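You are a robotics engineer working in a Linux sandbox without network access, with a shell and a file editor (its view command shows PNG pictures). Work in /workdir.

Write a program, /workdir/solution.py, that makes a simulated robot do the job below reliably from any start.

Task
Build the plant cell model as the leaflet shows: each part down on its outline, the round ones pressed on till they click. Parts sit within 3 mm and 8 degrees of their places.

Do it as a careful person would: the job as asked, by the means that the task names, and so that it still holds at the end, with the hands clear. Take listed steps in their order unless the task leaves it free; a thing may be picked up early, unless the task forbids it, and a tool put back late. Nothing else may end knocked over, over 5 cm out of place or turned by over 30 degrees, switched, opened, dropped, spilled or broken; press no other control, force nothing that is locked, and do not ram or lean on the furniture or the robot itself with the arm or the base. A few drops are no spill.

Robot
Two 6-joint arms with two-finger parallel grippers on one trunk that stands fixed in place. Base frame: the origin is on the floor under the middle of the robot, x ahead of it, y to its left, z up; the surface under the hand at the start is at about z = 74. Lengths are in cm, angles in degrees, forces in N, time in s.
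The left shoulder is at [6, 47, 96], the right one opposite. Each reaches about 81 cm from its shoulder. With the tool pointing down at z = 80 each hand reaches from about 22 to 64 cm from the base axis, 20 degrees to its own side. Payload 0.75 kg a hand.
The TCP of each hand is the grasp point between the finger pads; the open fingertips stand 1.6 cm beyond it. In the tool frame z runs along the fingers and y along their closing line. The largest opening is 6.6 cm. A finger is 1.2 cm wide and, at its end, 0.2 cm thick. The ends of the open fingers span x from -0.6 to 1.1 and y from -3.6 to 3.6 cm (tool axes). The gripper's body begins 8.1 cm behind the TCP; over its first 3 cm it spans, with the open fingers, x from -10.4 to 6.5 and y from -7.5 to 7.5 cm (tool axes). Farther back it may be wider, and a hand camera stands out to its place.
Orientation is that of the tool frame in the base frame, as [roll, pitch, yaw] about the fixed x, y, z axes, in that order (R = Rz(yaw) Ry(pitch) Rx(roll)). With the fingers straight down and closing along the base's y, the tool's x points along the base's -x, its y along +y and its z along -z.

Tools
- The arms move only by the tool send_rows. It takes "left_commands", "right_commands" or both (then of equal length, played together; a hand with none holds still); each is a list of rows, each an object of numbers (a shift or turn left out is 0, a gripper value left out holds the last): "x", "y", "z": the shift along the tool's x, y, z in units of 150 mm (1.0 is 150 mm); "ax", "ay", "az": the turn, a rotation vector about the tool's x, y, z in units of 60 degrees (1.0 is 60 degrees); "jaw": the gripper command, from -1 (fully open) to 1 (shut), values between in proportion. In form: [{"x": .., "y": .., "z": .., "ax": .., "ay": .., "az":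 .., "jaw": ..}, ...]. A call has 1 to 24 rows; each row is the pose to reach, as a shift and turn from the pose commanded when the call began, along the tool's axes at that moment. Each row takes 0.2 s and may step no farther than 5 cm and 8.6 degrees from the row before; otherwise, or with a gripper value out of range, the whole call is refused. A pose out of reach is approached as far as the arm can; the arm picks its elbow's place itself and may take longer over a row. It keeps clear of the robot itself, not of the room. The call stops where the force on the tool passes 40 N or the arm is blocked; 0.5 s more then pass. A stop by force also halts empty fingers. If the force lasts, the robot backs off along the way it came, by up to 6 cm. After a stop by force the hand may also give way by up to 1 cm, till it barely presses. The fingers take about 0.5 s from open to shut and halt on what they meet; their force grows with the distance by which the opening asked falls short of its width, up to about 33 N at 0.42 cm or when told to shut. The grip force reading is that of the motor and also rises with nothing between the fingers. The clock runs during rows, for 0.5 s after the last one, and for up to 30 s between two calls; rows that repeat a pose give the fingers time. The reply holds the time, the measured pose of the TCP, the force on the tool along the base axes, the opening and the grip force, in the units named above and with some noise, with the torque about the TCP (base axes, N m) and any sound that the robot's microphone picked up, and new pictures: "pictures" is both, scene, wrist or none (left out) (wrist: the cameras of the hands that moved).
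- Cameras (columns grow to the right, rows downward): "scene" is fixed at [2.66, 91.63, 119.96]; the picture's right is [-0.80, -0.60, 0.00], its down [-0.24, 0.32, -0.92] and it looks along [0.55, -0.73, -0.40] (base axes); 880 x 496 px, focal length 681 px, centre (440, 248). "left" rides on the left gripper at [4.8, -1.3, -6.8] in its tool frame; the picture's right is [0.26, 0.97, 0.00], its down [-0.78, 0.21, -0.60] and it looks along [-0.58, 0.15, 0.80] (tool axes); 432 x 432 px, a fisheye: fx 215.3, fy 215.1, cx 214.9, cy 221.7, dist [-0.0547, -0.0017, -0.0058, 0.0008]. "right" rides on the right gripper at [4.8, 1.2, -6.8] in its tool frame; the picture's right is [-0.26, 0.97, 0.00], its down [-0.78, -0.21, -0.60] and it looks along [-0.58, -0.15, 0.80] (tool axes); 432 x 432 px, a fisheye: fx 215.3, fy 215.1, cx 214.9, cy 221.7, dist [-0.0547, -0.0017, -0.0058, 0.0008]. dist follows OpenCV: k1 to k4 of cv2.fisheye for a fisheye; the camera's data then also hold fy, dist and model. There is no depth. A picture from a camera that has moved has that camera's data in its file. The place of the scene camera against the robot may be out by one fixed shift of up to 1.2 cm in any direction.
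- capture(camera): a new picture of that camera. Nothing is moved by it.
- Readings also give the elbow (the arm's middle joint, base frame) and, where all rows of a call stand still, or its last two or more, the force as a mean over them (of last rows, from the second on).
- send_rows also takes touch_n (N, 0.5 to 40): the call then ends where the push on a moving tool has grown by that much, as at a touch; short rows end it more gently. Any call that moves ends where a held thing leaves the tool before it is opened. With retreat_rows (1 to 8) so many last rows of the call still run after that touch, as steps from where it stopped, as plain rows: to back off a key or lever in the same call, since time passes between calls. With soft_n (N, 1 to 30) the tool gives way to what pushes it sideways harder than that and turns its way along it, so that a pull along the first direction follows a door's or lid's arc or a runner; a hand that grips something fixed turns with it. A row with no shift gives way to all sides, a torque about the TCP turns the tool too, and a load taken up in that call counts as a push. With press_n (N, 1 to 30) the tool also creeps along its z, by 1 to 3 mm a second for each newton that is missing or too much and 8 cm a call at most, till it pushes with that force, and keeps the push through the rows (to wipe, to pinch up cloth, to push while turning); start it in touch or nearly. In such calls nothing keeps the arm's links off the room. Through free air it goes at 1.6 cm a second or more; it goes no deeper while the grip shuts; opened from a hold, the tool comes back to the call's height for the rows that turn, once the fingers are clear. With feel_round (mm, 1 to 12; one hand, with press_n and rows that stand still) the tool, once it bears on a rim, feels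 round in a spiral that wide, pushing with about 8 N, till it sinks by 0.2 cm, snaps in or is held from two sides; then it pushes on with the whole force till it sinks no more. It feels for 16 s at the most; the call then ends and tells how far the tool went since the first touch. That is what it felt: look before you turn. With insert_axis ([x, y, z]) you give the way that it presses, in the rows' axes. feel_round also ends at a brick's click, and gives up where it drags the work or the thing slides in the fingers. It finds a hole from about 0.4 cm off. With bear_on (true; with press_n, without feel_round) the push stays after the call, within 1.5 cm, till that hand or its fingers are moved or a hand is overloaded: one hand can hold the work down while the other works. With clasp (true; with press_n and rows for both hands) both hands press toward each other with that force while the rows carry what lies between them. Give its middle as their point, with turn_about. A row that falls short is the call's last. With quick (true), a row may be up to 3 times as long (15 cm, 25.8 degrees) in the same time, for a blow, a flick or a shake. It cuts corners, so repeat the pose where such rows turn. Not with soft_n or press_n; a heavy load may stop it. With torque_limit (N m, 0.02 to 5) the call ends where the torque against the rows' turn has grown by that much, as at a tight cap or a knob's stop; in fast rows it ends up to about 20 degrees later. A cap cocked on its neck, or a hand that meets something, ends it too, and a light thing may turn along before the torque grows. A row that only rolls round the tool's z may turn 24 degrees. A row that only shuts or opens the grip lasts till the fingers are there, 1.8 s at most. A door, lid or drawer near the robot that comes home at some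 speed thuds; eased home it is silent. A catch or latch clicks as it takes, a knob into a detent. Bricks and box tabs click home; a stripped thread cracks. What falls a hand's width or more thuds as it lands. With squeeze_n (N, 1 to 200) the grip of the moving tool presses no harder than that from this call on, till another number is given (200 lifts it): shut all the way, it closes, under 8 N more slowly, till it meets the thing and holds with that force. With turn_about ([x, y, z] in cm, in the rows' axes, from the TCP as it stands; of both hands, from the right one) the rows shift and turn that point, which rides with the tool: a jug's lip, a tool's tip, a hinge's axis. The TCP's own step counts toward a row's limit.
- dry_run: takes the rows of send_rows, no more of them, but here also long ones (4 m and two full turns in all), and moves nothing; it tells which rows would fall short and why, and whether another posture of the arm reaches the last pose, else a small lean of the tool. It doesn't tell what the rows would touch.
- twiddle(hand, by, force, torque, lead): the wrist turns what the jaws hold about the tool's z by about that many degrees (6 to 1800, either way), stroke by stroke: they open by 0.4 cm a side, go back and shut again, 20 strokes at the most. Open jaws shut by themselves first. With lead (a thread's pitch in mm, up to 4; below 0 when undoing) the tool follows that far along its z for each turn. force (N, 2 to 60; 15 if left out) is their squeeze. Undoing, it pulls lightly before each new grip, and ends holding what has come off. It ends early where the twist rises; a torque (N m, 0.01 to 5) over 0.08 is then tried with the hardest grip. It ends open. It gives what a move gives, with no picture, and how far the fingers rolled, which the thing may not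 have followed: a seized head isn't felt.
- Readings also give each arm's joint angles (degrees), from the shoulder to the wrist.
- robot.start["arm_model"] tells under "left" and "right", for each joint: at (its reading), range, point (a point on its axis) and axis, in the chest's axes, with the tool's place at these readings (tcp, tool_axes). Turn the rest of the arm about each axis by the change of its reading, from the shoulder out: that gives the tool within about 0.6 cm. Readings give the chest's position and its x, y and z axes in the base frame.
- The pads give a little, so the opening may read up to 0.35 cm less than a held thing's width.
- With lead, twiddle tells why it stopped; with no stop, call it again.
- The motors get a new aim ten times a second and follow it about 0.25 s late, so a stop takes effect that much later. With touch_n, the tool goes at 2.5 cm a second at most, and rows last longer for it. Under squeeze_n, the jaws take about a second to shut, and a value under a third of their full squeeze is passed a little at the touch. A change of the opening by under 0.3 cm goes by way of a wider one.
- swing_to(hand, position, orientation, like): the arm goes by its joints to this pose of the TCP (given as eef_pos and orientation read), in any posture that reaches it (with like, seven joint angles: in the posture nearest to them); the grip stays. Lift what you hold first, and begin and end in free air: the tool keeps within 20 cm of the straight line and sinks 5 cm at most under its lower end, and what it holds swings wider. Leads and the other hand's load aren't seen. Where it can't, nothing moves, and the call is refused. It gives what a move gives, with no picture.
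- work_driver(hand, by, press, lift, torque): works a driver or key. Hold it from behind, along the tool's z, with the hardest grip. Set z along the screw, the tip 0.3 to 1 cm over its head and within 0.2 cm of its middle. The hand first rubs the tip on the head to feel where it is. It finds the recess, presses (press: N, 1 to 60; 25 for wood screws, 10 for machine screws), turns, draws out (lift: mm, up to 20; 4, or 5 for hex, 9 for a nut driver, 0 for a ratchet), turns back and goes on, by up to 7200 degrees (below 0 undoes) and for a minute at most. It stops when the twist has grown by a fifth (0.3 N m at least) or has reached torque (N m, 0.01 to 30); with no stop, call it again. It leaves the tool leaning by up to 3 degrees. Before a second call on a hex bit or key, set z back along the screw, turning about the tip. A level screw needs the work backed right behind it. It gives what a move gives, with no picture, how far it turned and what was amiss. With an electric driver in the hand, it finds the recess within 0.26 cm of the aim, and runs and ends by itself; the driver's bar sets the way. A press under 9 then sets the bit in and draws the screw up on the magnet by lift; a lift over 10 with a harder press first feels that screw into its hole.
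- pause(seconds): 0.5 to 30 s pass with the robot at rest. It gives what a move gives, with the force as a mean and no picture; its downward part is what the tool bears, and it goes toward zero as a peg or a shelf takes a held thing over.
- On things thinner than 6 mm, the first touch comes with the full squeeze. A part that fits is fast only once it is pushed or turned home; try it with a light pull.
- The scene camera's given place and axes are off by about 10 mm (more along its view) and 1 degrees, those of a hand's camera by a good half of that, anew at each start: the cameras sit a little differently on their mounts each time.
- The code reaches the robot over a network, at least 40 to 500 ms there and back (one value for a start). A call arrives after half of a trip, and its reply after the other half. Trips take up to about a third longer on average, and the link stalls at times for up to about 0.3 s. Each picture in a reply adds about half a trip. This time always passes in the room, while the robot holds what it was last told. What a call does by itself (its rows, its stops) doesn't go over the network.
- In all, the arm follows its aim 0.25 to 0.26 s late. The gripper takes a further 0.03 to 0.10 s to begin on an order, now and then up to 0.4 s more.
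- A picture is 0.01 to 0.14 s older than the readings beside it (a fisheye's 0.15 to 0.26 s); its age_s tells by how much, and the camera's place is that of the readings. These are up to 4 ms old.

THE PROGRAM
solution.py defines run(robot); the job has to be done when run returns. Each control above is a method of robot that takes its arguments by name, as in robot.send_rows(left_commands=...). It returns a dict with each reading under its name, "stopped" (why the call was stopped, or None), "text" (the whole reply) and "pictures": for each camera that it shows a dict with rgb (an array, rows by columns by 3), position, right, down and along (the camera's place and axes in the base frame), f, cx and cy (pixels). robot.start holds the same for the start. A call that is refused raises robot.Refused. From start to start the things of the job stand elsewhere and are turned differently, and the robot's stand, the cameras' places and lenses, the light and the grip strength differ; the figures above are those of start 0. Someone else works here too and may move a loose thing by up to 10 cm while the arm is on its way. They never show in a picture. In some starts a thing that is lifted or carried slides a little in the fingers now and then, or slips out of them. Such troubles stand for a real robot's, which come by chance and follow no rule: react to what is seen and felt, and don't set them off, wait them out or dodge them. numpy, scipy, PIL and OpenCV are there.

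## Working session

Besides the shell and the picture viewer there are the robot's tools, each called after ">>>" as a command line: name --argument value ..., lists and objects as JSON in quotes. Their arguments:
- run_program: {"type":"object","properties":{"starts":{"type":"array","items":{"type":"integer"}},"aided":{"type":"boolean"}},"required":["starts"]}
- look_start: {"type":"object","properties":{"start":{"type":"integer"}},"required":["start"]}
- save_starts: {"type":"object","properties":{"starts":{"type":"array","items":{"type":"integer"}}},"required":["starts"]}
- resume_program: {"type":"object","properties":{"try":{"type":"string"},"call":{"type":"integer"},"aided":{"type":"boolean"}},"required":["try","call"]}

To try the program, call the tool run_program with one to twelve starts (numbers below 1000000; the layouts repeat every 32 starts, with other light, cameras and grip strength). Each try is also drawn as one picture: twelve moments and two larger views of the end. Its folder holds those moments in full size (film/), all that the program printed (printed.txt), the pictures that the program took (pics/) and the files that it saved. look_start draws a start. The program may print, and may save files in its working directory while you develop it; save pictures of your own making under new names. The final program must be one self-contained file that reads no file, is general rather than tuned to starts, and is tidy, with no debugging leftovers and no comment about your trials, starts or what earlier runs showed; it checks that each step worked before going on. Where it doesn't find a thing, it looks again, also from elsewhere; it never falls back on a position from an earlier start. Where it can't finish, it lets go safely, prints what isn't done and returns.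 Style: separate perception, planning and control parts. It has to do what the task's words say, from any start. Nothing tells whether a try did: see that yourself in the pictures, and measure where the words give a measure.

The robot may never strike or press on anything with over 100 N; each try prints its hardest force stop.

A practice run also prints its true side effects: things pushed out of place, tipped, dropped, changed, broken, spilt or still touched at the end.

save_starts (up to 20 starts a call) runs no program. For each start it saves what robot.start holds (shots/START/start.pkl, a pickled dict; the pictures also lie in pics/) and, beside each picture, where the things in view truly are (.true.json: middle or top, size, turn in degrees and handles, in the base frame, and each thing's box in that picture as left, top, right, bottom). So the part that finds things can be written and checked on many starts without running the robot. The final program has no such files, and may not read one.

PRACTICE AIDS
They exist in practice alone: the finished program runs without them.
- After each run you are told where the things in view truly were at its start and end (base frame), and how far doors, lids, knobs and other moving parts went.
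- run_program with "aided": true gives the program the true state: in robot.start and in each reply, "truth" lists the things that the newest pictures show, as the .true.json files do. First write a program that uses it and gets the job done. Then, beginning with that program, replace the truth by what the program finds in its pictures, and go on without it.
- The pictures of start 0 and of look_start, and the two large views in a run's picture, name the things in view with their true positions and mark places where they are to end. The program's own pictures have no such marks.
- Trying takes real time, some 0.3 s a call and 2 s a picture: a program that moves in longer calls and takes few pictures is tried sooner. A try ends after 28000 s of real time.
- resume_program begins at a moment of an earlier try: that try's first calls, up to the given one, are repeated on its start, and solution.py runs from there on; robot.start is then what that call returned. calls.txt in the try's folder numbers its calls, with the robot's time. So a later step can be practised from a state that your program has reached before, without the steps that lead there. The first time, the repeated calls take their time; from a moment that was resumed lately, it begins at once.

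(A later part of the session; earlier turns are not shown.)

```bash
cd /workdir && sed -n '/^ 228 /,/^ 272 /p' runs/015_start40/log.txt | cut -c1-150; echo; sed -n '/^ 273 /,/^ 312 /p' runs/015_start43/log.txt | cut -c1-150
```

```text
 228  465 TAKE mitochondrion right (28.1,14.0,74.00 y90 l0) h90 t20 skew 0 gap 3.7/0.62 cost 1.6
 234  481     stand _surround [-0.17  0.08 -0.28  0.3 ] 0.93 (28.0,13.8,73.92 y89 l0) TRUE [28.3, 13.7] z74.0 y-91 l0
 236  484     stand _close_on [ 0.12 -0.01 -0.05 -0.6 ] 0.87 (28.2,13.8,73.91 y88 l0) TRUE [28.4, 13.8] z74.0 y-92 l0
 237  486   held [ 0.85 -0.01  2.26] gap 1.63
 237  486 FIT 6 h40 t20
 239  490     inhand [ 0.   -0.   -0.02  0.06  0.03  0.19] 0.90
 239  490     sight [-0.22 -0.04  3.16  0.27 -0.22  0.33] 216 0.87
 241  494     settle [ 0.02 -0.02  0.06]
 242  494     inhand [ 0.01 -0.    0.01  0.04 -0.14  0.1 ] 0.84
 242  494     sight [ 0.2   0.1   1.37  0.08 -0.22  0.48] 185 0.81
 246  501     settle [ 0.02 -0.02 -0.04]
 247  501     inhand [ 0.01  0.   -0.    0.04 -0.09  0.11] 0.90
 247  501     sight [ 0.24 -0.06  1.28  0.04 -0.22 -0.11] 174 0.82
 251  507     settle [ 0.09  0.07 -0.05]
 252  507     inhand [ 0.   -0.   -0.    0.02 -0.04  0.02] 0.87
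 252  507     sight [ 0.36 -0.01  1.25  0.1  -0.16  0.15] 173 0.82
 256  513     settle [0.22 0.07 0.18]
 257  513     inhand [ 0.01  0.   -0.01  0.04  0.01  0.06] 0.87
 257  513     sight [ 0.38 -0.07  1.37  0.13 -0.18 -0.16] 174 0.83
 257  513     hover [ 0.17 -0.08  0.07]
 258  516     lower 1 [ 0.04 -0.02  0.48] [-10.6, -9.9, 0.0]
 258  516     hover [-0.11 -0.02 -0.57]
 259  518     lower 1 [ 0.03 -0.02  0.41] [-7.8, -8.2, -1.1]
 261  519     inhand [ 0.01 -0.01 -0.02 -0.    0.08 -0.16] 0.90
 261  519     sight [-0.09 -0.07  1.02  0.02  1.12 -0.26] 172 0.81
 265  526     settle [ 0.13 -0.01  0.1 ]
 266  526     inhand [ 0.01 -0.   -0.01  0.01 -0.04 -0.08] 0.94
 266  526     sight [ 0.17 -0.08  1.12 -0.02  0.68 -0.26] 175 0.83
 270  532     settle [0.16 0.04 0.39]
 271  532     inhand [ 0.    0.01  0.    0.04 -0.09  0.12] 0.90
 271  532     sight [0.29 0.01 1.52 0.19 0.51 0.08] 184 0.83
 274  537     settle [ 0.    0.02 -0.04]
 275  537     inhand [ 0.01 -0.    0.01  0.01 -0.09  0.03] 0.90
 275  537     sight [ 0.23 -0.07  1.27 -0.07  0.67  0.09] 183 0.84
 279  544     settle [ 0.02 -0.05 -0.06]
 280  544     inhand [ 0.01 -0.01 -0.02  0.02  0.13 -0.01] 0.97
 280  544     sight [ 0.21 -0.04  1.22 -0.01  1.19  0.07] 175 0.81
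 280  544     hover [ 0.01 -0.05 -0.  ]
 281  546     lower 1 [-0.01 -0.03  0.51] [-6.8, -6.6, -0.8]
 281  546     hover [-0.16 -0.03 -0.54]
 282  548     lower 1 [ 0.01 -0.04  0.52] [9.4, 9.2, -1.2]
 284  549     inhand [ 0.01 -0.01 -0.    0.    0.02 -0.06] 0.88
 284  549     sight [-0.22 -0.05  0.85  0.08  2.53 -0.06] 159 0.77
 288  556     settle [0.06 0.11 0.1 ]
 289  556     inhand [-0.01  0.01 -0.    0.01 -0.2  -0.01] 0.94
 289  556     sight [ 0.24  0.07  1.15 -0.08 -0.95  0.16] 179 0.84
 293  562     settle [-0.02  0.03  0.08]
 294  562     inhand [-0.    0.    0.02  0.01 -0.22  0.03] 0.91
 294  562     sight [ 0.21  0.03  1.25 -0.06 -1.05 -0.26] 181 0.83
 294  562     hover [ 0.01  0.02 -0.  ]
 295  565     lower 1 [ 0.01 -0.04  0.5 ] [0.8, 0.6, -1.8]
 295  565     hover [-0.14 -0.04 -0.55]
 296  566     lower 1 [ 0.   -0.09  0.5 ] [-3.6, -3.9, -2.0]
 298  568     inhand [ 0.01 -0.01 -0.02  0.01  0.11 -0.08] 0.90
 298  568     sight [-0.24 -0.04  1.15 -0.16  0.07  0.29] 172 0.79
 302  575     settle [ 0.01  0.06 -0.24]
 303  575     inhand [ 0.01 -0.   -0.    0.01 -0.12 -0.08] 0.94
 303  575     sight [ 0.22  0.08  0.88  0.41 -1.66 -0.07] 168 0.81
 307  581     settle [0.04 0.06 0.06]
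 308  581     inhand [ 0.   -0.   -0.    0.01  0.06 -0.  ] 0.97
 308  581     sight [ 0.24  0.02  1.11 -0.24 -0.39  0.17] 173 0.82
 312  587     settle [0.07 0.05 0.06]
 313  587     inhand [ 0.   -0.   -0.01  0.01  0.07  0.02] 0.97
 313  587     sight [ 0.22 -0.    1.16 -0.07 -0.22 -0.06] 173 0.81
 313  587     hover [ 0.05 -0.01 -0.  ]
 314  590     lower 1 [ 0.04 -0.05  0.22] [-6.2, -5.9, -1.2]
 315  592     lower 0 [ 0.12 -0.04 -0.13] [5.4, 4.8, 0.0]
 316  592     inhand [-0.01  0.    0.01 -0.   -0.01  0.04] 0.91
 316  592     sight [ 0.11 -0.03 -0.12 -0.01  0.45 -0.04] 123 0.73
 319  595     seat 0.91
 319  595   OK 6 TRUE [51.7, -5.5] z76.0 y-141 l0 slot[0.01 0.05] -1
 319  595 TAKE mitochondrion right (29.5,-26.6,74.06 y169 l0) h-11 t0 skew 0 gap 3.7/0.62 cost 0.0
 323  604     stand _surround [-0.01  0.01  0.    0.  ] 0.89 (29.4,-26.6,74.06 y171 l0) TRUE [29.6, -26.7] z74.0 y-8 l0
 325  607     settle [-0.02 -0.01 -0.02]
 326  607     stand _surround [0.01 0.   0.02 0.22] 0.92 (29.4,-26.6,74.05 y172 l0) TRUE [29.6, -26.7] z74.0 y-8 l0
 328  610     stand _close_on [0.   0.02 0.03 0.09] 0.98 (29.4,-26.5,74.06 y172 l0) TRUE [29.6, -26.6] z74.0 y-8 l0
 329  612   held [ 0.38 -0.02  2.21] gap 1.63
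 329  612 FIT 7 h30 t1
 331  616     inhand [ 0.01 -0.01 -0.   -0.    0.12 -0.03] 1.00
 331  616     sight [ 0.15 -0.02  3.13  0.27 -0.33 -0.12] 268 0.91
 335  622     settle [-0.08  0.01 -0.06]
 336  622     inhand [ 0.    0.   -0.    0.    0.09 -0.08] 0.97
 336  622     sight [-0.22 -0.07  1.23 -0.   -0.05 -0.22] 233 0.89
 336  622     hover [ 0.01  0.01 -0.  ]
 337  624     lower 1 [0.04 0.01 0.29] [-6.7, -5.8, -2.5]
 338  626     lower 0 [-0.06  0.    0.03] [2.4, 2.6, 0.6]
 339  626     inhand [ 0.   -0.    0.02  0.01  0.05  0.04] 0.97
 339  626     sight [-0.01  0.01  0.02  0.25 -0.73 -0.04] 205 0.88
 342  630     seat 0.88
 342  630   OK 7 TRUE [40.0, -6.7] z76.0 y30 l0 slot[-0.06 -0.  ] 0
 342  630 TAKE mitochondrion left (60.0,38.9,74.41 y58 l0) h58 t0 skew 0 gap 3.7/0.62 cost 0.0
 347  642     stand _surround [-0.01  0.03  0.05  0.05] 0.96 (59.8,39.1,74.71 y59 l0) TRUE [60.0, 39.0] z74.6 y-121 l0
 349  645     stand _close_on [-0.03  0.01  0.07 -0.38] 0.96 (59.8,39.1,74.72 y59 l0) TRUE [60.0, 39.0] z74.6 y-121 l0
 350  647   held [0.38 0.01 2.05] gap 1.61
 350  647 FIT 8 h-2 t0
 352  652     inhand [-0.01 -0.01 -0.   -0.   -0.16  0.08] 0.82
 352  652     sight [ 0.04 -0.26  3.5  -0.24 -0.19  0.01] 314 0.93
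 356  658     settle [ 0.04 -0.03 -0.07]
 357  658     inhand [ 0.    0.01  0.01 -0.01 -0.12  0.03] 0.94
 357  658     sight [ 0.2  -0.31  1.23 -0.37 -0.33  0.02] 276 0.85
 359  662     settle [-0.03  0.03  0.01]
 360  662     inhand [ 0.01 -0.   -0.   -0.   -0.05  0.04] 0.94
 360  662     sight [ 0.1  -0.11  1.25  0.15 -0.11  0.13] 279 0.86
 364  668     settle [ 0.01  0.02 -0.23]
 365  668     inhand [ 0.    0.   -0.01 -0.01 -0.03  0.02] 0.90
 365  668     sight [ 0.18 -0.15  1.01  0.21 -0.22 -0.15] 269 0.84
 365  668     hover [ 0.07  0.01 -0.04]
 366  670     lower 1 [-0.01  0.07  0.27] [-1.5, 1.6, -1.8]
 367  672     lower 0 [ 0.06  0.   -0.  ] [-3.1, 5.9, 1.5]
 368  672     inhand [ 0.01  0.01  0.    0.   -0.03  0.07] 0.90
 368  672     sight [ 0.02 -0.04  0.01  0.49  0.24  0.15] 243 0.82
 371  675     seat 0.91
 371  675   OK 8 TRUE [32.4, 5.4] z76.0 y178 l0 slot[-0.08 -0.04] 0
 371  675 TAKE chloroplast right (43.4,-25.8,74.24 y135 l0) h135 t10 skew 0 gap 4.1/0.62 cost 0.3
 377  690     stand _surround [ 0.01  0.03  0.02 -0.1 ] 0.90 (43.3,-25.3,74.58 y136 l0) TRUE [43.4, -25.4] z74.6 y-44 l0
 379  693     stand _close_on [ 0.01 -0.02 -0.   -0.39] 0.96 (43.3,-25.3,74.59 y136 l0) TRUE [43.4, -25.4] z74.6 y-44 l0
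 380  694   held [ 0.49 -0.02  2.22] gap 1.99
 380  694 FIT 9 h18 t10
 383  701     inhand [-0.02  0.    0.   -0.01  0.01 -0.03] 0.97
 383  701     sight [-0.09  0.09  3.27 -0.27  0.29 -0.07] 222 0.88
 387  708     settle [-0.11 -0.11 -0.06]
 388  708     inhand [-0.01  0.    0.02 -0.01 -0.1   0.01] 1.00
 388  708     sight [ 0.19  0.14  1.27  0.26 -0.34 -0.13] 214 0.78
 388  708     hover [-0.    0.04 -0.  ]
 389  710     lower 1 [0.12 0.07 0.57] [-1.2, -1.9, -1.3]
 391  712     inhand [-0.    0.    0.    0.    0.    0.04] 0.97
 391  712     sight [ 0.04  0.03  1.38 -0.08 -0.15 -0.16] 217 0.79
 395  718     settle [0.17 0.03 0.15]
 396  718     inhand [ 0.    0.    0.01 -0.01 -0.09 -0.09] 0.97
 396  718     sight [ 0.3   0.07  1.46 -0.1  -0.81  0.2 ] 228 0.83
 400  724     settle [ 0.05 -0.    0.09]
 401  724     inhand [-0.   -0.   -0.   -0.    0.05  0.03] 1.00
 401  724     sight [ 0.2   0.08  1.31 -0.09 -0.23 -0.11] 217 0.79
 401  724     hover [-0.01 -0.03  0.01]
 402  727     lower 1 [-0.01  0.06  0.49] [-2.7, -2.6, -0.9]
 402  727     hover [-0.16 -0.02 -0.56]
 403  728     lower 1 [-0.08 -0.02  0.46] [-9.2, -9.9, -0.2]
 405  730     inhand [-0.01  0.   -0.   -0.    0.04  0.04] 1.00
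 405  730     sight [-0.11 -0.04  1.23 -0.4   0.47  0.01] 224 0.83
 409  736     settle [-0.04  0.03  0.03]
 410  736     inhand [ 0.   -0.    0.   -0.    0.04 -0.  ] 1.00
 410  736     sight [ 0.16  0.07  1.17 -0.13 -0.05 -0.03] 218 0.81
 410  736     hover [-0.01 -0.03 -0.  ]
 411  739     lower 1 [-0.02 -0.1   0.24] [5.1, 5.4, -1.9]
 412  740     lower 0 [ 0.03 -0.01 -0.03] [-9.6, -9.3, -1.8]
 413  740     inhand [-0.01 -0.    0.01 -0.    0.07  0.12] 0.97
 413  740     sight [-0.02  0.02 -0.01 -0.25  0.53  0.02] 172 0.86
 416  744     seat 0.93
 416  744   OK 9 TRUE [46.1, -6.7] z76.0 y-162 l0 slot[-0.07 -0.05] 0
 416  744 TAKE chloroplast right (43.2,-43.2,74.00 y75 l0) h75 t0 skew 0 gap 4.1/0.62 cost 0.0
 420  752     stand _surround [ 0.03  0.01 -0.04  0.21] 0.90 (43.1,-43.2,74.06 y75 l0) TRUE [43.2, -43.3] z74.0 y75 l0
 422  755     stand _close_on [-0.08 -0.01  0.03 -0.07] 0.88 (43.0,-43.2,74.06 y75 l0) TRUE [43.1, -43.4] z74.0 y75 l0
 423  757   held [ 0.23 -0.01  2.25] gap 2.0
 423  757 FIT 10 h-5 t0
 426  764     inhand [-0.02  0.01 -0.01  0.01 -0.    0.06] 0.97
 426  764     sight [-0.37 -0.03  2.96 -0.34  0.36  0.28] 221 0.89
 430  770     settle [0.15 0.02 0.11]
 431  770     inhand [ 0.   -0.   -0.    0.    0.04  0.  ] 0.94
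 431  770     sight [ 0.28  0.21  1.39  0.04 -0.29  0.06] 197 0.92
 433  774     settle [0.03 0.01 0.08]
 434  774     inhand [-0.    0.    0.01  0.   -0.07 -0.04] 0.94
 434  774     sight [ 0.18  0.28  1.41  0.2  -0.14 -0.1 ] 196 0.91
 434  774     hover [0.03 0.03 0.11]
 435  777     lower 1 [-0.06 -0.03  0.44] [2.6, 4.7, -1.7]
 435  777     hover [-0.16 -0.21 -0.61]
 436  778     lower 1 [-0.07 -0.03  0.42] [2.2, 3.9, -2.5]
 438  780     inhand [ 0.    0.   -0.    0.   -0.01 -0.04] 1.00
 438  780     sight [-0.06  0.03  1.55 -0.19  0.42 -0.16] 195 0.92
 442  786     settle [0.05 0.06 0.  ]
 443  786     inhand [ 0.    0.    0.    0.01 -0.02  0.02] 0.94
 443  786     sight [ 0.19  0.3   1.28  0.49 -0.3  -0.03] 198 0.92
 447  792     settle [-0.07 -0.02  0.11]
 448  792     inhand [-0.   -0.   -0.   -0.01 -0.04 -0.1 ] 0.91
 448  792     sight [ 0.09  0.22  1.38  0.27  0.   -0.09] 193 0.90
 448  792     hover [-0.06 -0.03  0.08]
 449  795     lower 1 [-0.03 -0.03  0.41] [-3.9, -5.3, -2.6]
 449  795     hover [-0.14 -0.2  -0.64]
 450  796     lower 1 [-0.03 -0.02  0.37] [-1.9, -1.2, -0.9]
 451  798     lower 0 [ 0.06 -0.   -0.02] [-1.2, -0.5, -0.1]
 452  798     inhand [ 0.01 -0.   -0.   -0.01  0.1   0.02] 0.97
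 452  798     sight [ 0.01  0.02 -0.02 -0.48  0.38 -0.07] 171 0.92
 455  801     seat 0.85
 455  801   OK 10 TRUE [34.1, -7.9] z76.0 y-5 l0 slot[-0.04 -0.05] 0
 455  801 TAKE chloroplast left (48.6,32.9,74.34 y151 l0) h-29 t0 skew 0 gap 4.1/0.62 cost 0.0
 460  812     stand _surround [-0.01 -0.01  0.04 -0.27] 0.93 (48.7,32.9,74.65 y151 l0) TRUE [48.9, 32.8] z74.6 y151 l0
 462  815     stand _close_on [ 0.04 -0.01  0.01  0.34] 0.98 (48.7,32.9,74.64 y151 l0) TRUE [48.9, 32.8] z74.6 y151 l0
 463  817   held [0.36 0.01 2.19] gap 2.01
 463  817 FIT 11 h-80 t0
 465  822     inhand [ 0.01  0.   -0.01  0.    0.04  0.11] 0.97
 465  822     sight [ 0.09 -0.29  3.16  0.07 -0.44  0.02] 334 0.88
 469  828     settle [ 0.07 -0.17  0.22]
 470  828     inhand [-0.    0.    0.01 -0.    0.16  0.14] 0.97
 470  828     sight [-0.39 -0.09  1.53 -0.24  0.6   0.21] 268 0.83
 474  834     settle [ 0.02 -0.02 -0.12]
 475  834     inhand [0.   0.   0.   0.   0.09 0.07] 0.97
 475  834     sight [-0.27 -0.08  1.19 -0.23  0.2  -0.11] 255 0.84
 475  834     hover [-0.05 -0.02  0.  ]
 476  837     lower 1 [0.02 0.03 0.33] [1.7, -3.8, -1.7]
 477  838     lower 0 [-0.02 -0.01 -0.01] [-1.8, 4.1, -1.6]
 478  838     inhand [ 0.   -0.    0.01  0.01  0.01 -0.12] 0.94
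 478  838     sight [-0.01 -0.02  0.   -0.25 -0.32 -0.21] 233 0.86
 481  843     seat 0.96
 481  843   OK 11 TRUE [29.5, -2.0] z76.0 y99 l0 slot[-0.04 -0.06] -1
 481  843 TAKE nucleus left (68.2,29.6,74.02 y-3 l0) h-18 t25 skew -0 gap 6.6/0.8 cost 1.5
 485  851     stand _surround [-0.06  0.06 -0.16  0.27] 0.96 (68.3,29.8,74.10 y-2 l0) TRUE [68.4, 29.7] z74.0 y-40 l0
 487  854     stand _close_on [0.01 0.01 0.04 0.83] 0.92 (68.3,29.7,74.08 y-2 l0) TRUE [68.4, 29.7] z74.0 y-40 l0
 488  856   held [1.06 0.01 2.52] gap 4.85
 488  856 FIT 12 h-51 t25
 490  860     inhand [-0.01  0.01  0.02 -0.07  0.04 -0.03] 0.92
 490  860     sight [-0.16  0.    3.31 -0.16 -0.14 -0.04] 228 0.77
 494  866     settle [ 0.05  0.06 -0.03]
 495  866     inhand [ 0.02 -0.01  0.01 -0.13 -0.41 -0.01] 0.89
 495  866     sight [ 0.17  0.05  1.46  0.18  0.03 -0.16] 231 0.78
 499  873     settle [-0.2  -0.   -0.23]
 500  873     inhand [ 0.02 -0.01  0.01 -0.16 -0.46 -0.02] 0.90
 500  873     sight [ 0.06 -0.15  1.07 -0.34 -0.06 -0.17] 246 0.80
 502  876     settle [-0.01 -0.04  0.04]
 503  876     inhand [ 0.02 -0.01 -0.01 -0.11 -0.1  -0.04] 0.89
 503  876     sight [ 0.17 -0.1   1.11 -0.17 -0.46 -0.23] 244 0.80
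 507  883     settle [ 0.14 -0.06  0.09]
 508  883     inhand [ 0.    0.01 -0.02  0.03  0.14 -0.01] 0.85
 508  883     sight [ 0.27  0.01  1.18  0.12 -0.52 -0.12] 231 0.79
 508  883     hover [0.11 0.04 0.  ]
 509  885     lower 1 [0.   0.   0.28] [-6.9, 7.4, -2.7]
 510  887    ! send_rows  snap
 510  887     lower 0 [ 0.04 -0.02 -0.07] [-1.5, 2.9, 0.9]
 512  890   OK 12 TRUE [49.6, -0.5] z77.2 y-73 l0 slot[-0.19  0.16] -83
 512  890 TAKE nucleolus left (61.4,24.0,74.20 y1 l0) h-89 t25 skew 0 gap 3.8/0.58 cost 4.4
 514  894 SETBACK take the nucleolus isn't where it was
 514  894 LOOK FOR nucleolus
 516  899 TAKE nucleolus left (55.5,31.7,74.70 y-0 l0) h-30 t20 skew -0 gap 3.8/0.38 cost 1.5
 520  906     stand _surround [-0.02  0.05 -0.01 -0.48] 1.00 (55.5,31.8,74.68 y-1 l0) TRUE [55.7, 31.7] z74.6 y-41 l0
 522  909     stand _close_on [-0.11  0.05  0.11 -0.22] 0.98 (55.4,31.8,74.75 y-0 l0) TRUE [55.7, 31.7] z74.6 y-41 l0
 523  911   held [ 0.64 -0.01  1.92] gap 1.67
 523  911 FIT 13 h-50 t20
 525  915     inhand [ 0.03 -0.01 -0.02 -0.03 -0.05 -0.  ] 1.00
 525  915     sight [-0.01 -0.06  2.96  0.35  0.18  0.15] 247 0.81
 527  919     settle [-0.01  0.04 -0.06]
 528  919     inhand [ 0.01 -0.01 -0.02 -0.02 -0.02 -0.  ] 0.89
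 528  919     sight [ 0.14 -0.03  1.2   0.37  0.39 -0.14] 256 0.79
 528  919     hover [0.01 0.03 0.  ]
 529  922     lower 1 [-0.14  0.06  0.4 ] [-8.1, 10.4, -1.9]
 530  923     lower 0 [ 0.07 -0.04  0.23] [-20.3, 21.5, 0.0]
 531  926    ! send_rows it sank and bears again, or is held from two sides snap
 531  926     feel 12 [[0.15, -0.2, -0.09]]
 533  929   OK 13 TRUE [49.6, -0.5] z79.4 y-61 l1 slot[-0.19  0.16] -71
 533  929 TAKE vacuole right (59.1,-25.3,74.61 y142 l0) h-38 t10 skew 0 gap 6.6/0.8 cost 0.3
 540  943     stand _surround [ 0.01  0.   -0.02  0.03] 0.92 (59.0,-25.3,74.60 y142 l0) TRUE [59.2, -25.5] z74.6 y-38 l0
 542  946     stand _close_on [ 0.   -0.01  0.03  0.2 ] 0.87 (58.9,-25.5,74.63 y143 l0) TRUE [59.1, -25.7] z74.6 y-38 l0
 543  947   held [0.54 0.01 2.48] gap 5.1
 543  947 FIT 14 h9 t10
 545  952     inhand [-0.01  0.   -0.01  0.06 -0.01 -0.09] 0.89
 545  952     sight [ 0.3  -0.07  3.15  0.23 -0.18  0.71] 211 0.80
 549  959     settle [ 0.1  -0.02 -0.04]
 550  959     inhand [ 0.    0.01 -0.01  0.05  0.01 -0.09] 0.92
 550  959     sight [-0.24 -0.16  1.39  0.4   0.42 -0.18] 223 0.76
 554  966     settle [0.   0.01 0.04]
 555  966     inhand [ 0.    0.   -0.    0.04  0.02 -0.03] 0.92
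 555  966     sight [-0.18 -0.2   1.32  0.6   0.15 -0.03] 227 0.76
 555  966     hover [-0.01 -0.01  0.02]
 556  968     lower 1 [0.05 0.16 0.28] [-5.9, -9.5, -2.8]
 557  970     lower 0 [-0.02 -0.12 -0.02] [2.7, 5.5, 2.2]
 558  970     inhand [ 0.    0.   -0.    0.03  0.09  0.06] 0.94
 558  970     sight [-0.03 -0.16 -0.02  0.95 -0.11 -0.35] 181 0.68
 561  973     seat 0.96
 561  973   OK 14 TRUE [37.9, -0.7] z76.0 y8 l0 slot[-0.09 -0.19] -1
 561  973 INSPECT
 563  977     seat 0.89
 563  977     seat 0.98
 563  977     seat 0.91
 563  977     seat 0.91
 563  977     seat 0.79
 563  977     seat 1.0
 565  980     seat 1.0
 565  980     seat 0.65
 565  980     seat 0.7
 565  980     seat 0.96
 565  980     seat 0.91
 567  985     seat 0.86
 567  985     seat 0.98
 567  985     seat 0.7
 569  990     seat 0.82
 569  990 INSPECTED 15
 570  994 END placed 15 real 1523 cpu 160 pics 164

 273  517     seat 0.88
 273  517   OK 6 TRUE [46.9, 8.9] z76.0 y120 l0 slot[ 0.1 -0. ] 0
 273  517 TAKE mitochondrion left (49.4,31.9,74.50 y82 l0) h-98 t25 skew 0 gap 3.7/0.62 cost 1.7
 277  526     stand _surround [-0.05 -0.   -0.04 -0.53] 0.88 (49.5,31.8,74.76 y80 l0) TRUE [49.1, 32.1] z74.6 y80 l0
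 279  529     stand _close_on [-0.   -0.06  0.02  1.84] 0.66 (49.6,31.6,74.70 y81 l0) TRUE [49.1, 32.1] z74.6 y80 l0
 280  532   held [0.77 0.06 2.45] gap 1.62
 280  532 FIT 7 h-71 t25
 282  536     inhand [ 0.02 -0.    0.05  0.    0.22 -0.27] 0.89
 282  536     sight [-0.06 -0.    3.1  -0.04  0.14 -0.34] 296 0.87
 286  543     settle [-0.06  0.06 -0.23]
 287  543     inhand [ 0.01  0.01 -0.02  0.02 -0.38 -0.24] 0.93
 287  543     sight [-0.07  0.04  1.04  0.29 -0.67 -0.27] 260 0.89
 291  549     settle [ 0.04 -0.05  0.23]
 292  549     inhand [ 0.02  0.    0.   -0.   -0.22 -0.14] 0.82
 292  549     sight [-0.19 -0.1   1.28  0.07 -0.77 -0.03] 265 0.89
 292  549     hover [ 0.01 -0.02  0.  ]
 293  552     lower 1 [-0.09  0.03  0.43] [-4.4, 5.0, -1.3]
 293  552     hover [ 0.06  0.09 -0.62]
 294  554     lower 1 [-0.12  0.    0.4 ] [6.5, -6.7, 0.1]
 296  555     inhand [ 0.01  0.    0.    0.03 -0.15 -0.22] 0.89
 296  555     sight [-0.2   0.01  1.28  0.28 -1.17 -0.41] 266 0.88
 300  561     settle [ 0.   -0.04 -0.05]
 301  561     inhand [ 0.01  0.    0.01  0.02 -0.04 -0.09] 0.79
 301  561     sight [-0.22 -0.06  1.23  0.37 -1.2   0.13] 263 0.86
 301  561     hover [-0.03  0.02  0.  ]
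 302  564     lower 1 [-0.07 -0.01  0.41] [6.3, -7.9, -0.8]
 302  564     hover [ 0.08  0.04 -0.64]
 303  566     lower 1 [-0.04  0.05  0.43] [-5.3, 4.7, -0.6]
 305  567     inhand [ 0.01  0.01  0.    0.04 -0.07 -0.17] 0.93
 305  567     sight [-0.08  0.04  1.43  0.46 -1.68 -0.2 ] 268 0.87
 309  574     settle [ 0.08 -0.06 -0.05]
 310  574     inhand [ 0.01  0.    0.01  0.01  0.07 -0.02] 0.85
 310  574     sight [-0.29 -0.15  1.3   0.04 -1.    0.06] 259 0.88
 311  576     settle [ 0.02 -0.02 -0.02]
 312  576     inhand [ 0.01  0.01  0.    0.03 -0.07 -0.09] 0.81
```

```bash
cd /workdir && grep -vE 'settle|inhand|sight|hover|lower|seat' runs/015_start47/log.txt | cut -c1-190 | awk '$1<95 || $1>300'
```

```text
  43   98    starch (36.8,-12.7,74.16 y-5 l0)0.84 (61.4,-35.5,74.27 y0 l0)0.30
  43   98    vesicl (62.3,-38.3,74.28 y1 l0)1.00 (52.7,37.5,74.27 y0 l0)1.00
  43   98    yellow (25.2,25.5,74.40 y165 l0)1.00
  43   98    teal r (28.2,36.4,74.24 y9 l0)1.00
  43   98    golgi  (58.7,-39.8,74.23 y88 l0)1.00
  43   98    mitoch (65.0,-30.9,74.23 y98 l0)1.00 (35.9,19.7,74.16 y74 l0)0.90 (47.9,31.6,74.66 y76 l0)0.88
  43   98    chloro (42.9,-18.3,74.08 y15 l0)1.00 (30.8,-16.5,73.98 y72 l0)1.00 (30.6,12.7,74.13 y173 l0)1.00
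  43   98    nucleu (73.7,35.0,74.24 y-0 l0)1.00
  43   98    nucleo (36.8,5.5,74.00 y7 l0)1.00
  43   98    vacuol (30.9,-29.2,74.12 y59 l0)0.85
  43   98 pull 16.0 left ['starch grain', 'mitochondrion', 'chloroplast', 'nucleolus']
  43   98 TAKE starch grain right (36.8,-12.7,74.16 y-5 l0) h-5 t0 skew 0 gap 4.2/0.38 cost 4.5
  47  135     stand _surround [-0.09  0.03  0.19 -0.  ] 0.91 (36.7,-12.9,74.14 y-5 l0) TRUE [37.1, -13.0] z74.0 y172 l0
  49  138     stand _close_on [-0.02  0.06  0.12  0.18] 0.79 (36.8,-12.9,74.19 y-5 l0) TRUE [37.2, -13.0] z74.0 y172 l0
  50  139   held [0.41 0.06 1.89] gap 2.09
  50  139 SET (36.0,-16.0,74.00 y-60 l0) h-60 t0
  54  148 TAKE mitochondrion left (35.9,19.7,74.16 y74 l0) h-106 t0 skew 0 gap 3.7/0.62 cost 3.0
  58  160 SETBACK take the mitochondrion isn't where it was
  58  160 pull 16.0 left ['chloroplast', 'nucleolus']
  58  160 TAKE chloroplast left (30.6,12.7,74.13 y173 l0) h-7 t0 skew 0 gap 4.1/0.62 cost 5.1
  62  171     stand _surround [ 0.01 -0.01 -0.03  0.46] 0.93 (30.6,12.9,73.99 y173 l0) TRUE [31.0, 12.8] z74.0 y-7 l0
  64  175     stand _close_on [ 0.13 -0.02  0.03 -0.09] 0.98 (30.5,13.0,74.03 y173 l0) TRUE [30.9, 12.8] z74.0 y-7 l0
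  65  177   held [0.42 0.02 2.13] gap 2.0
  65  177 SET (32.0,26.0,74.00 y135 l0) h-45 t0
  69  186 TAKE nucleolus left (36.8,5.5,74.00 y7 l0) h7 t0 skew 0 gap 3.8/0.38 cost 3.0
  73  193     stand _surround [-0.03 -0.01 -0.01  0.33] 1.00 (36.8,5.6,74.05 y8 l0) TRUE [37.2, 5.5] z74.0 y-176 l0
  76  197     stand _surround [-0.01  0.01  0.    0.01] 1.00 (36.8,5.6,74.03 y7 l0) TRUE [37.2, 5.5] z74.0 y-176 l0
  78  200     stand _close_on [-0.01  0.03  0.04 -0.41] 0.98 (36.8,5.6,74.06 y7 l0) TRUE [37.2, 5.5] z74.0 y-176 l0
  79  202   held [0.33 0.03 1.91] gap 1.71
  79  202 SET (42.0,26.0,74.60 y75 l0) h76 t0
  94  234 pulled (37.0,4.6,76.00 y-92 l0)
  94  234 TAKE starch grain right (36.2,-15.9,74.00 y-60 l0) h-45 t25 skew 0 gap 4.2/0.38 cost 1.8
 313  596   OK 5 TRUE [30.9, 4.0] z76.0 y-82 l0 slot[-0.07  0.12] 0
 313  596 TAKE mitochondrion left (47.9,31.6,74.66 y76 l0) h76 t0 skew 0 gap 3.7/0.62 cost 0.0
 318  610     stand _surround [ 0.01  0.05 -0.02  0.13] 0.97 (47.9,31.7,74.67 y75 l0) TRUE [48.4, 31.6] z74.6 y74 l0
 320  613     stand _close_on [-0.03  0.03  0.05  0.29] 0.88 (47.9,31.7,74.69 y75 l0) TRUE [48.5, 31.6] z74.6 y75 l0
 321  615   held [0.31 0.03 2.16] gap 1.61
 321  615 FIT 6 h-62 t0
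 341  644   OK 6 TRUE [45.0, 14.2] z76.0 y-63 l0 slot[0.04 0.06] -1
 341  644 TAKE mitochondrion right (65.0,-30.9,74.23 y98 l0) h8 t25 skew 90 gap 5.3/0.62 cost 8.9
 346  658     stand _surround [-0.06 -0.14 -0.14  0.93] 0.74 (65.2,-30.7,73.93 y98 l0) TRUE [65.5, -31.0] z74.0 y-83 l0
 348  661     stand _close_on [ 0.03 -0.11 -0.07 -1.36] 0.73 (65.3,-30.7,73.89 y96 l0) TRUE [65.5, -31.0] z74.0 y-83 l0
 349  664   held [0.75 0.03 2.43] gap 3.2
 349  664 SET (60.0,-30.0,74.60 y90 l0) h0 t25
 353  672 TAKE mitochondrion right (59.9,-30.0,74.60 y90 l0) h-90 t20 skew 0 gap 3.7/0.62 cost 2.0
 357  682     stand _surround [ 0.03  0.02  0.03 -0.24] 0.95 (59.9,-30.1,74.56 y91 l0) TRUE [60.2, -30.2] z74.6 y-89 l0
 359  684     stand _close_on [-0.07 -0.04  0.04  0.39] 0.95 (59.8,-30.1,74.62 y91 l0) TRUE [60.0, -30.3] z74.6 y-89 l0
 360  686   held [0.05 0.04 1.86] gap 1.62
 360  686 FIT 7 h-72 t20
 373  705   OK 7 TRUE [43.8, 2.5] z76.0 y-71 l0 slot[-0.02  0.07] 1
 373  705 LOOK FOR mitochondrion
 426  860 TAKE mitochondrion left (25.4,12.4,73.87 y86 l0) h-4 t15 skew 90 gap 5.3/0.62 cost 7.8
 429  872    ! send_rows   row 3 (row 3: the arm would meet the robot's body; short by 0.5 cm and 0.0 degrees)
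 430  872     stand _surround [-0.   -0.    0.01 -0.21] 0.86 (25.3,12.6,74.06 y87 l0) TRUE [25.8, 12.4] z74.0 y-93 l0
 432  876 SETBACK take the fingers didn't get round the mitochondrion
 432  876 TAKE mitochondrion left (25.3,12.6,74.06 y87 l0) h177 t0 skew -90 gap 5.3/0.62 cost 7.0
 437  888 SETBACK take the mitochondrion isn't where it was
 437  888 TAKE mitochondrion left (79.5,30.3,74.36 y142 l0) h-8 t55 skew 30 gap 4.4/1.2 cost 24.6
 442  907     stand _surround [ 1.24  0.34  0.27 -2.57] 0.42 (78.3,30.8,74.64 y140 l0) TRUE [45.0, 14.3] z76.0 y-62 l0 slot[-0.06  0.05] 0
 444  910 SETBACK take the fingers didn't get round the mitochondrion
 444  910 TAKE mitochondrion left (79.5,30.3,74.36 y142 l0) h-8 t55 skew 30 gap 4.4/1.2 cost 26.6
 448  918     stand _surround [ 1.38  0.44  0.3  -0.47] 0.39 (78.2,30.8,74.66 y142 l0) TRUE [45.0, 14.3] z76.0 y-62 l0 slot[-0.06  0.05] 0
 450  922 SETBACK take the fingers didn't get round the mitochondrion
 450  922 TAKE mitochondrion left (79.5,30.3,74.36 y142 l0) h-8 t55 skew 30 gap 4.4/1.2 cost 28.6
 454  930     stand _surround [1.46 0.5  0.3  0.87] 0.39 (78.1,30.8,74.66 y143 l0) TRUE [45.0, 14.3] z76.0 y-62 l0 slot[-0.06  0.05] 0
 456  933 SETBACK take the fingers didn't get round the mitochondrion
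 456  933 TAKE mitochondrion left (79.5,30.3,74.36 y142 l0) h-8 t55 skew 30 gap 4.4/1.2 cost 30.6
 460  941     stand _surround [ 1.04  0.1   0.2  -7.65] 0.45 (78.6,30.9,74.56 y135 l0) TRUE [45.0, 14.3] z76.0 y-62 l0 slot[-0.06  0.05] 0
 462  944 SETBACK take the fingers didn't get round the mitochondrion
 462  944 TAKE mitochondrion left (79.5,30.3,74.36 y142 l0) h-8 t55 skew 30 gap 4.4/1.2 cost 32.6
 466  952     stand _surround [1.41 0.51 0.32 1.21] 0.43 (78.1,30.8,74.68 y144 l0) TRUE [45.0, 14.3] z76.0 y-62 l0 slot[-0.06  0.05] 0
 468  955 SETBACK take the fingers didn't get round the mitochondrion
 468  955 TAKE mitochondrion left (79.5,30.3,74.36 y142 l0) h-8 t55 skew 30 gap 3.5/1.2 cost 35.3
 472  963     stand _surround [ 1.34  0.46  0.26 -0.98] 0.40 (78.2,30.8,74.62 y141 l0) TRUE [45.0, 14.3] z76.0 y-62 l0 slot[-0.06  0.05] 0
 474  966 SETBACK take the fingers didn't get round the mitochondrion
 475  971 END placed 8 real 1500 cpu 226 pics 148
```

```bash
cd /workdir/dev && BOX=0,0,432,432 python3 rec.py 015_start47 3 1.2 57 94 430 436 440 442
```

```text
(no output)
```

View /workdir/v/r.png

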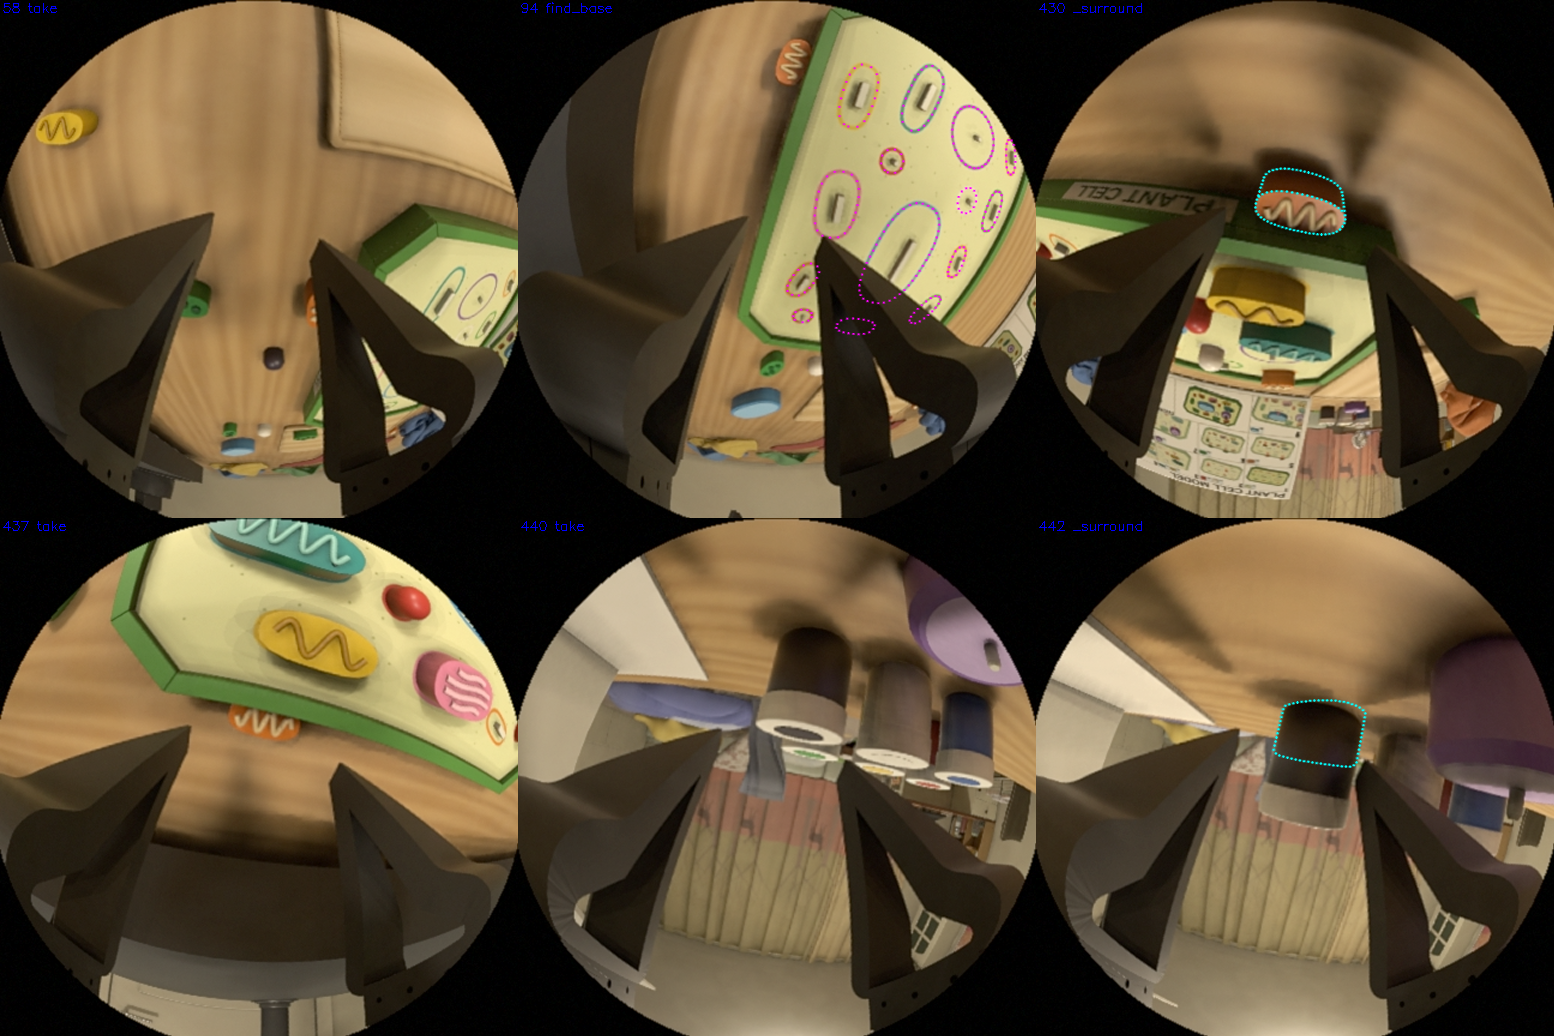

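```bash
cd /workdir && awk '$1>=62 && $1<=140' runs/015_start43/log.txt | grep -E 'TAKE|stand|held' | cut -c1-150 | sed 's/TRUE/T/; s/ \+/ /g' | head -32; echo; awk '$1>=424 && $1<=500' runs/015_start42/log.txt | grep -E 'TAKE|held|lower|feel|FIT|OK' | cut -c1-110| sed 's/ \+/ /g'
```

```text
 62 169 TAKE vesicle left (74.5,28.3,74.16 y-0 l0) h-15 t45 skew -0 gap 3.6/0.38 cost 7.0
 67 183 stand _surround [-0.19 0.07 -0.08 5.34] 0.98 (74.2,28.5,74.26 y5 l0) T [73.9, 28.6] z74.0 y62 l0
 69 185 stand _surround [-0.26 0.04 0.28 -5.89] 0.98 (74.4,28.4,74.41 y-6 l0) T [73.9, 28.6] z74.0 y62 l0
 72 188 stand _surround [-1.04 0.22 0.21 -6.98] 0.98 (74.4,28.5,74.38 y-7 l0) T [73.9, 28.6] z74.0 y62 l0
 74 190 stand _surround [-0.72 0.12 0.2 -6.09] 0.94 (74.4,28.4,74.38 y-6 l0) T [73.9, 28.6] z74.0 y62 l0
 76 194 stand _close_on [-1.1 0.32 0.25 -1.14] 0.80 (74.0,28.7,74.44 y-1 l0) T [73.5, 28.8] z74.0 y83 l3
 78 197 TAKE vesicle left (74.0,28.7,74.44 y-0 l0) h-15 t40 skew -0 gap 3.6/0.38 cost 8.1
 82 204 stand _surround [-0.02 0.02 0.06 3.17] 0.84 (74.2,28.6,74.32 y3 l0) T [73.6, 28.8] z74.0 y83 l0
 85 207 stand _surround [-0.64 0.14 0.25 7.32] 1.00 (74.0,28.7,74.41 y7 l0) T [73.6, 28.8] z74.0 y83 l0
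 87 210 stand _close_on [-0.52 0.17 0.19 5.87] 0.93 (74.1,28.7,74.38 y6 l0) T [73.6, 28.9] z74.0 y84 l0
 89 214 TAKE vesicle left (74.1,28.7,74.38 y-0 l0) h-30 t45 skew -0 gap 3.6/0.38 cost 9.6
 93 220 stand _surround [-0.09 0.1 0.07 5.6 ] 0.98 (74.1,28.7,74.40 y6 l0) T [73.6, 28.8] z74.0 y84 l0
 96 224 stand _surround [-0.64 0.3 0.21 4.19] 0.97 (74.0,28.7,74.44 y4 l0) T [73.6, 28.8] z74.0 y84 l0
 98 226 stand _close_on [-0.63 0.4 0.21 -6.46] 0.88 (74.0,28.9,74.46 y-7 l0) T [73.6, 28.9] z74.0 y83 l0
 100 230 TAKE vesicle left (74.0,28.9,74.46 y-0 l0) h-0 t45 skew 0 gap 3.6/0.38 cost 10.1
 104 238 stand _surround [-0.04 0.05 0.09 4.28] 0.97 (74.2,28.8,74.35 y4 l0) T [73.6, 28.9] z74.0 y83 l0
 107 241 stand _surround [-0.58 -0.08 0.15 0.73] 0.95 (74.2,28.8,74.33 y1 l0) T [73.6, 28.9] z74.0 y83 l0
 110 245 stand _surround [-0.58 -0. 0.19 -3.19] 0.98 (74.2,28.8,74.36 y-3 l0) T [73.6, 28.9] z74.0 y83 l0
 112 248 stand _close_on [-0.73 0.03 0.22 1.24] 0.88 (74.1,28.9,74.39 y1 l0) T [73.6, 29.0] z74.1 y83 l0
 114 251 TAKE vesicle left (74.1,28.9,74.39 y-0 l0) h-30 t45 skew -0 gap 3.6/0.38 cost 12.1
 118 259 stand _surround [-0.13 0.15 0.1 5.19] 0.97 (74.2,28.8,74.41 y5 l0) T [73.6, 29.0] z74.0 y83 l0
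 121 263 stand _surround [-0.57 0.24 0.22 4.98] 0.97 (74.1,28.8,74.46 y5 l0) T [73.6, 29.0] z74.0 y83 l0
 123 266 stand _close_on [-0.63 0.41 0.2 -4.58] 0.86 (74.2,29.0,74.46 y-5 l0) T [73.7, 29.1] z74.0 y83 l0
 125 270 TAKE vesicle left (74.2,29.0,74.46 y-0 l0) h-0 t45 skew 0 gap 3.6/0.38 cost 12.6
 129 278 stand _surround [-0.11 0.1 0.09 -4.09] 0.98 (74.2,28.9,74.33 y-4 l0) T [73.7, 29.1] z74.0 y83 l0
 132 281 stand _surround [-0.57 0.04 0.12 6.52] 1.00 (74.2,29.0,74.29 y6 l0) T [73.7, 29.1] z74.0 y83 l0
 134 284 stand _close_on [-0.43 0.04 0.16 -0.63] 0.85 (74.3,29.0,74.31 y-1 l0) T [73.7, 29.1] z74.0 y83 l0
 135 286 held [1.31 0.04 1.39] gap 1.49
 140 299 TAKE vesicle left (58.2,27.9,74.60 y-105 l0) h-135 t0 skew -0 gap 3.6/0.38 cost 0.0

 424 834 OK 12 TRUE [37.9, 1.1] z77.3 y76 l0 slot[0.09 0.16] -11
 424 834 TAKE nucleolus right (34.0,-25.9,74.00 y60 l0) h-60 t10 skew 0 gap 3.8/0.38 cost 0.2
 433 858 held [0.56 0.02 1.92] gap 1.69
 433 858 FIT 13 h57 t10
 445 879 lower 1 [-0.04 -0.07 0.73] [-0.8, -1.6, 1.6]
 451 888 lower 1 [-0.09 -0.09 0.78] [-8.3, -11.6, -0.6]
 459 900 lower 1 [-0.12 -0.1 0.78] [1.2, 0.4, 1.2]
 471 917 lower 1 [-0.14 -0.13 0.77] [-3.0, -6.4, 2.4]
 472 921 ! send_rows it sank and bears again, or is held from two sides 
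 472 921 feel 18 [[0.36, 0.54, -0.47]]
 475 924 SETBACK _sight the cell base or the held part has moved
 479 936 TAKE nucleolus left (34.1,12.1,74.00 y180 l0) h-60 t10 skew -0 gap 3.8/0.38 cost 0.2
 487 954 held [0.45 0.05 2.02] gap 1.69
 487 954 FIT 13 h-64 t10
 495 969 lower 1 [ 0.1 -0.06 0.22] [-5.3, 8.8, -2.5]
 496 970 lower 0 [ 0.03 -0.01 0.02] [1.4, -2.4, 4.8]
 498 974 OK 13 TRUE [37.9, 1.1] z79.6 y153 l0 slot[0.09 0.16] 66
 498 974 TAKE vacuole right (56.9,-42.0,74.51 y175 l0) h-5 t0 skew 0 gap 6.6/0.8 cost 0.0
```

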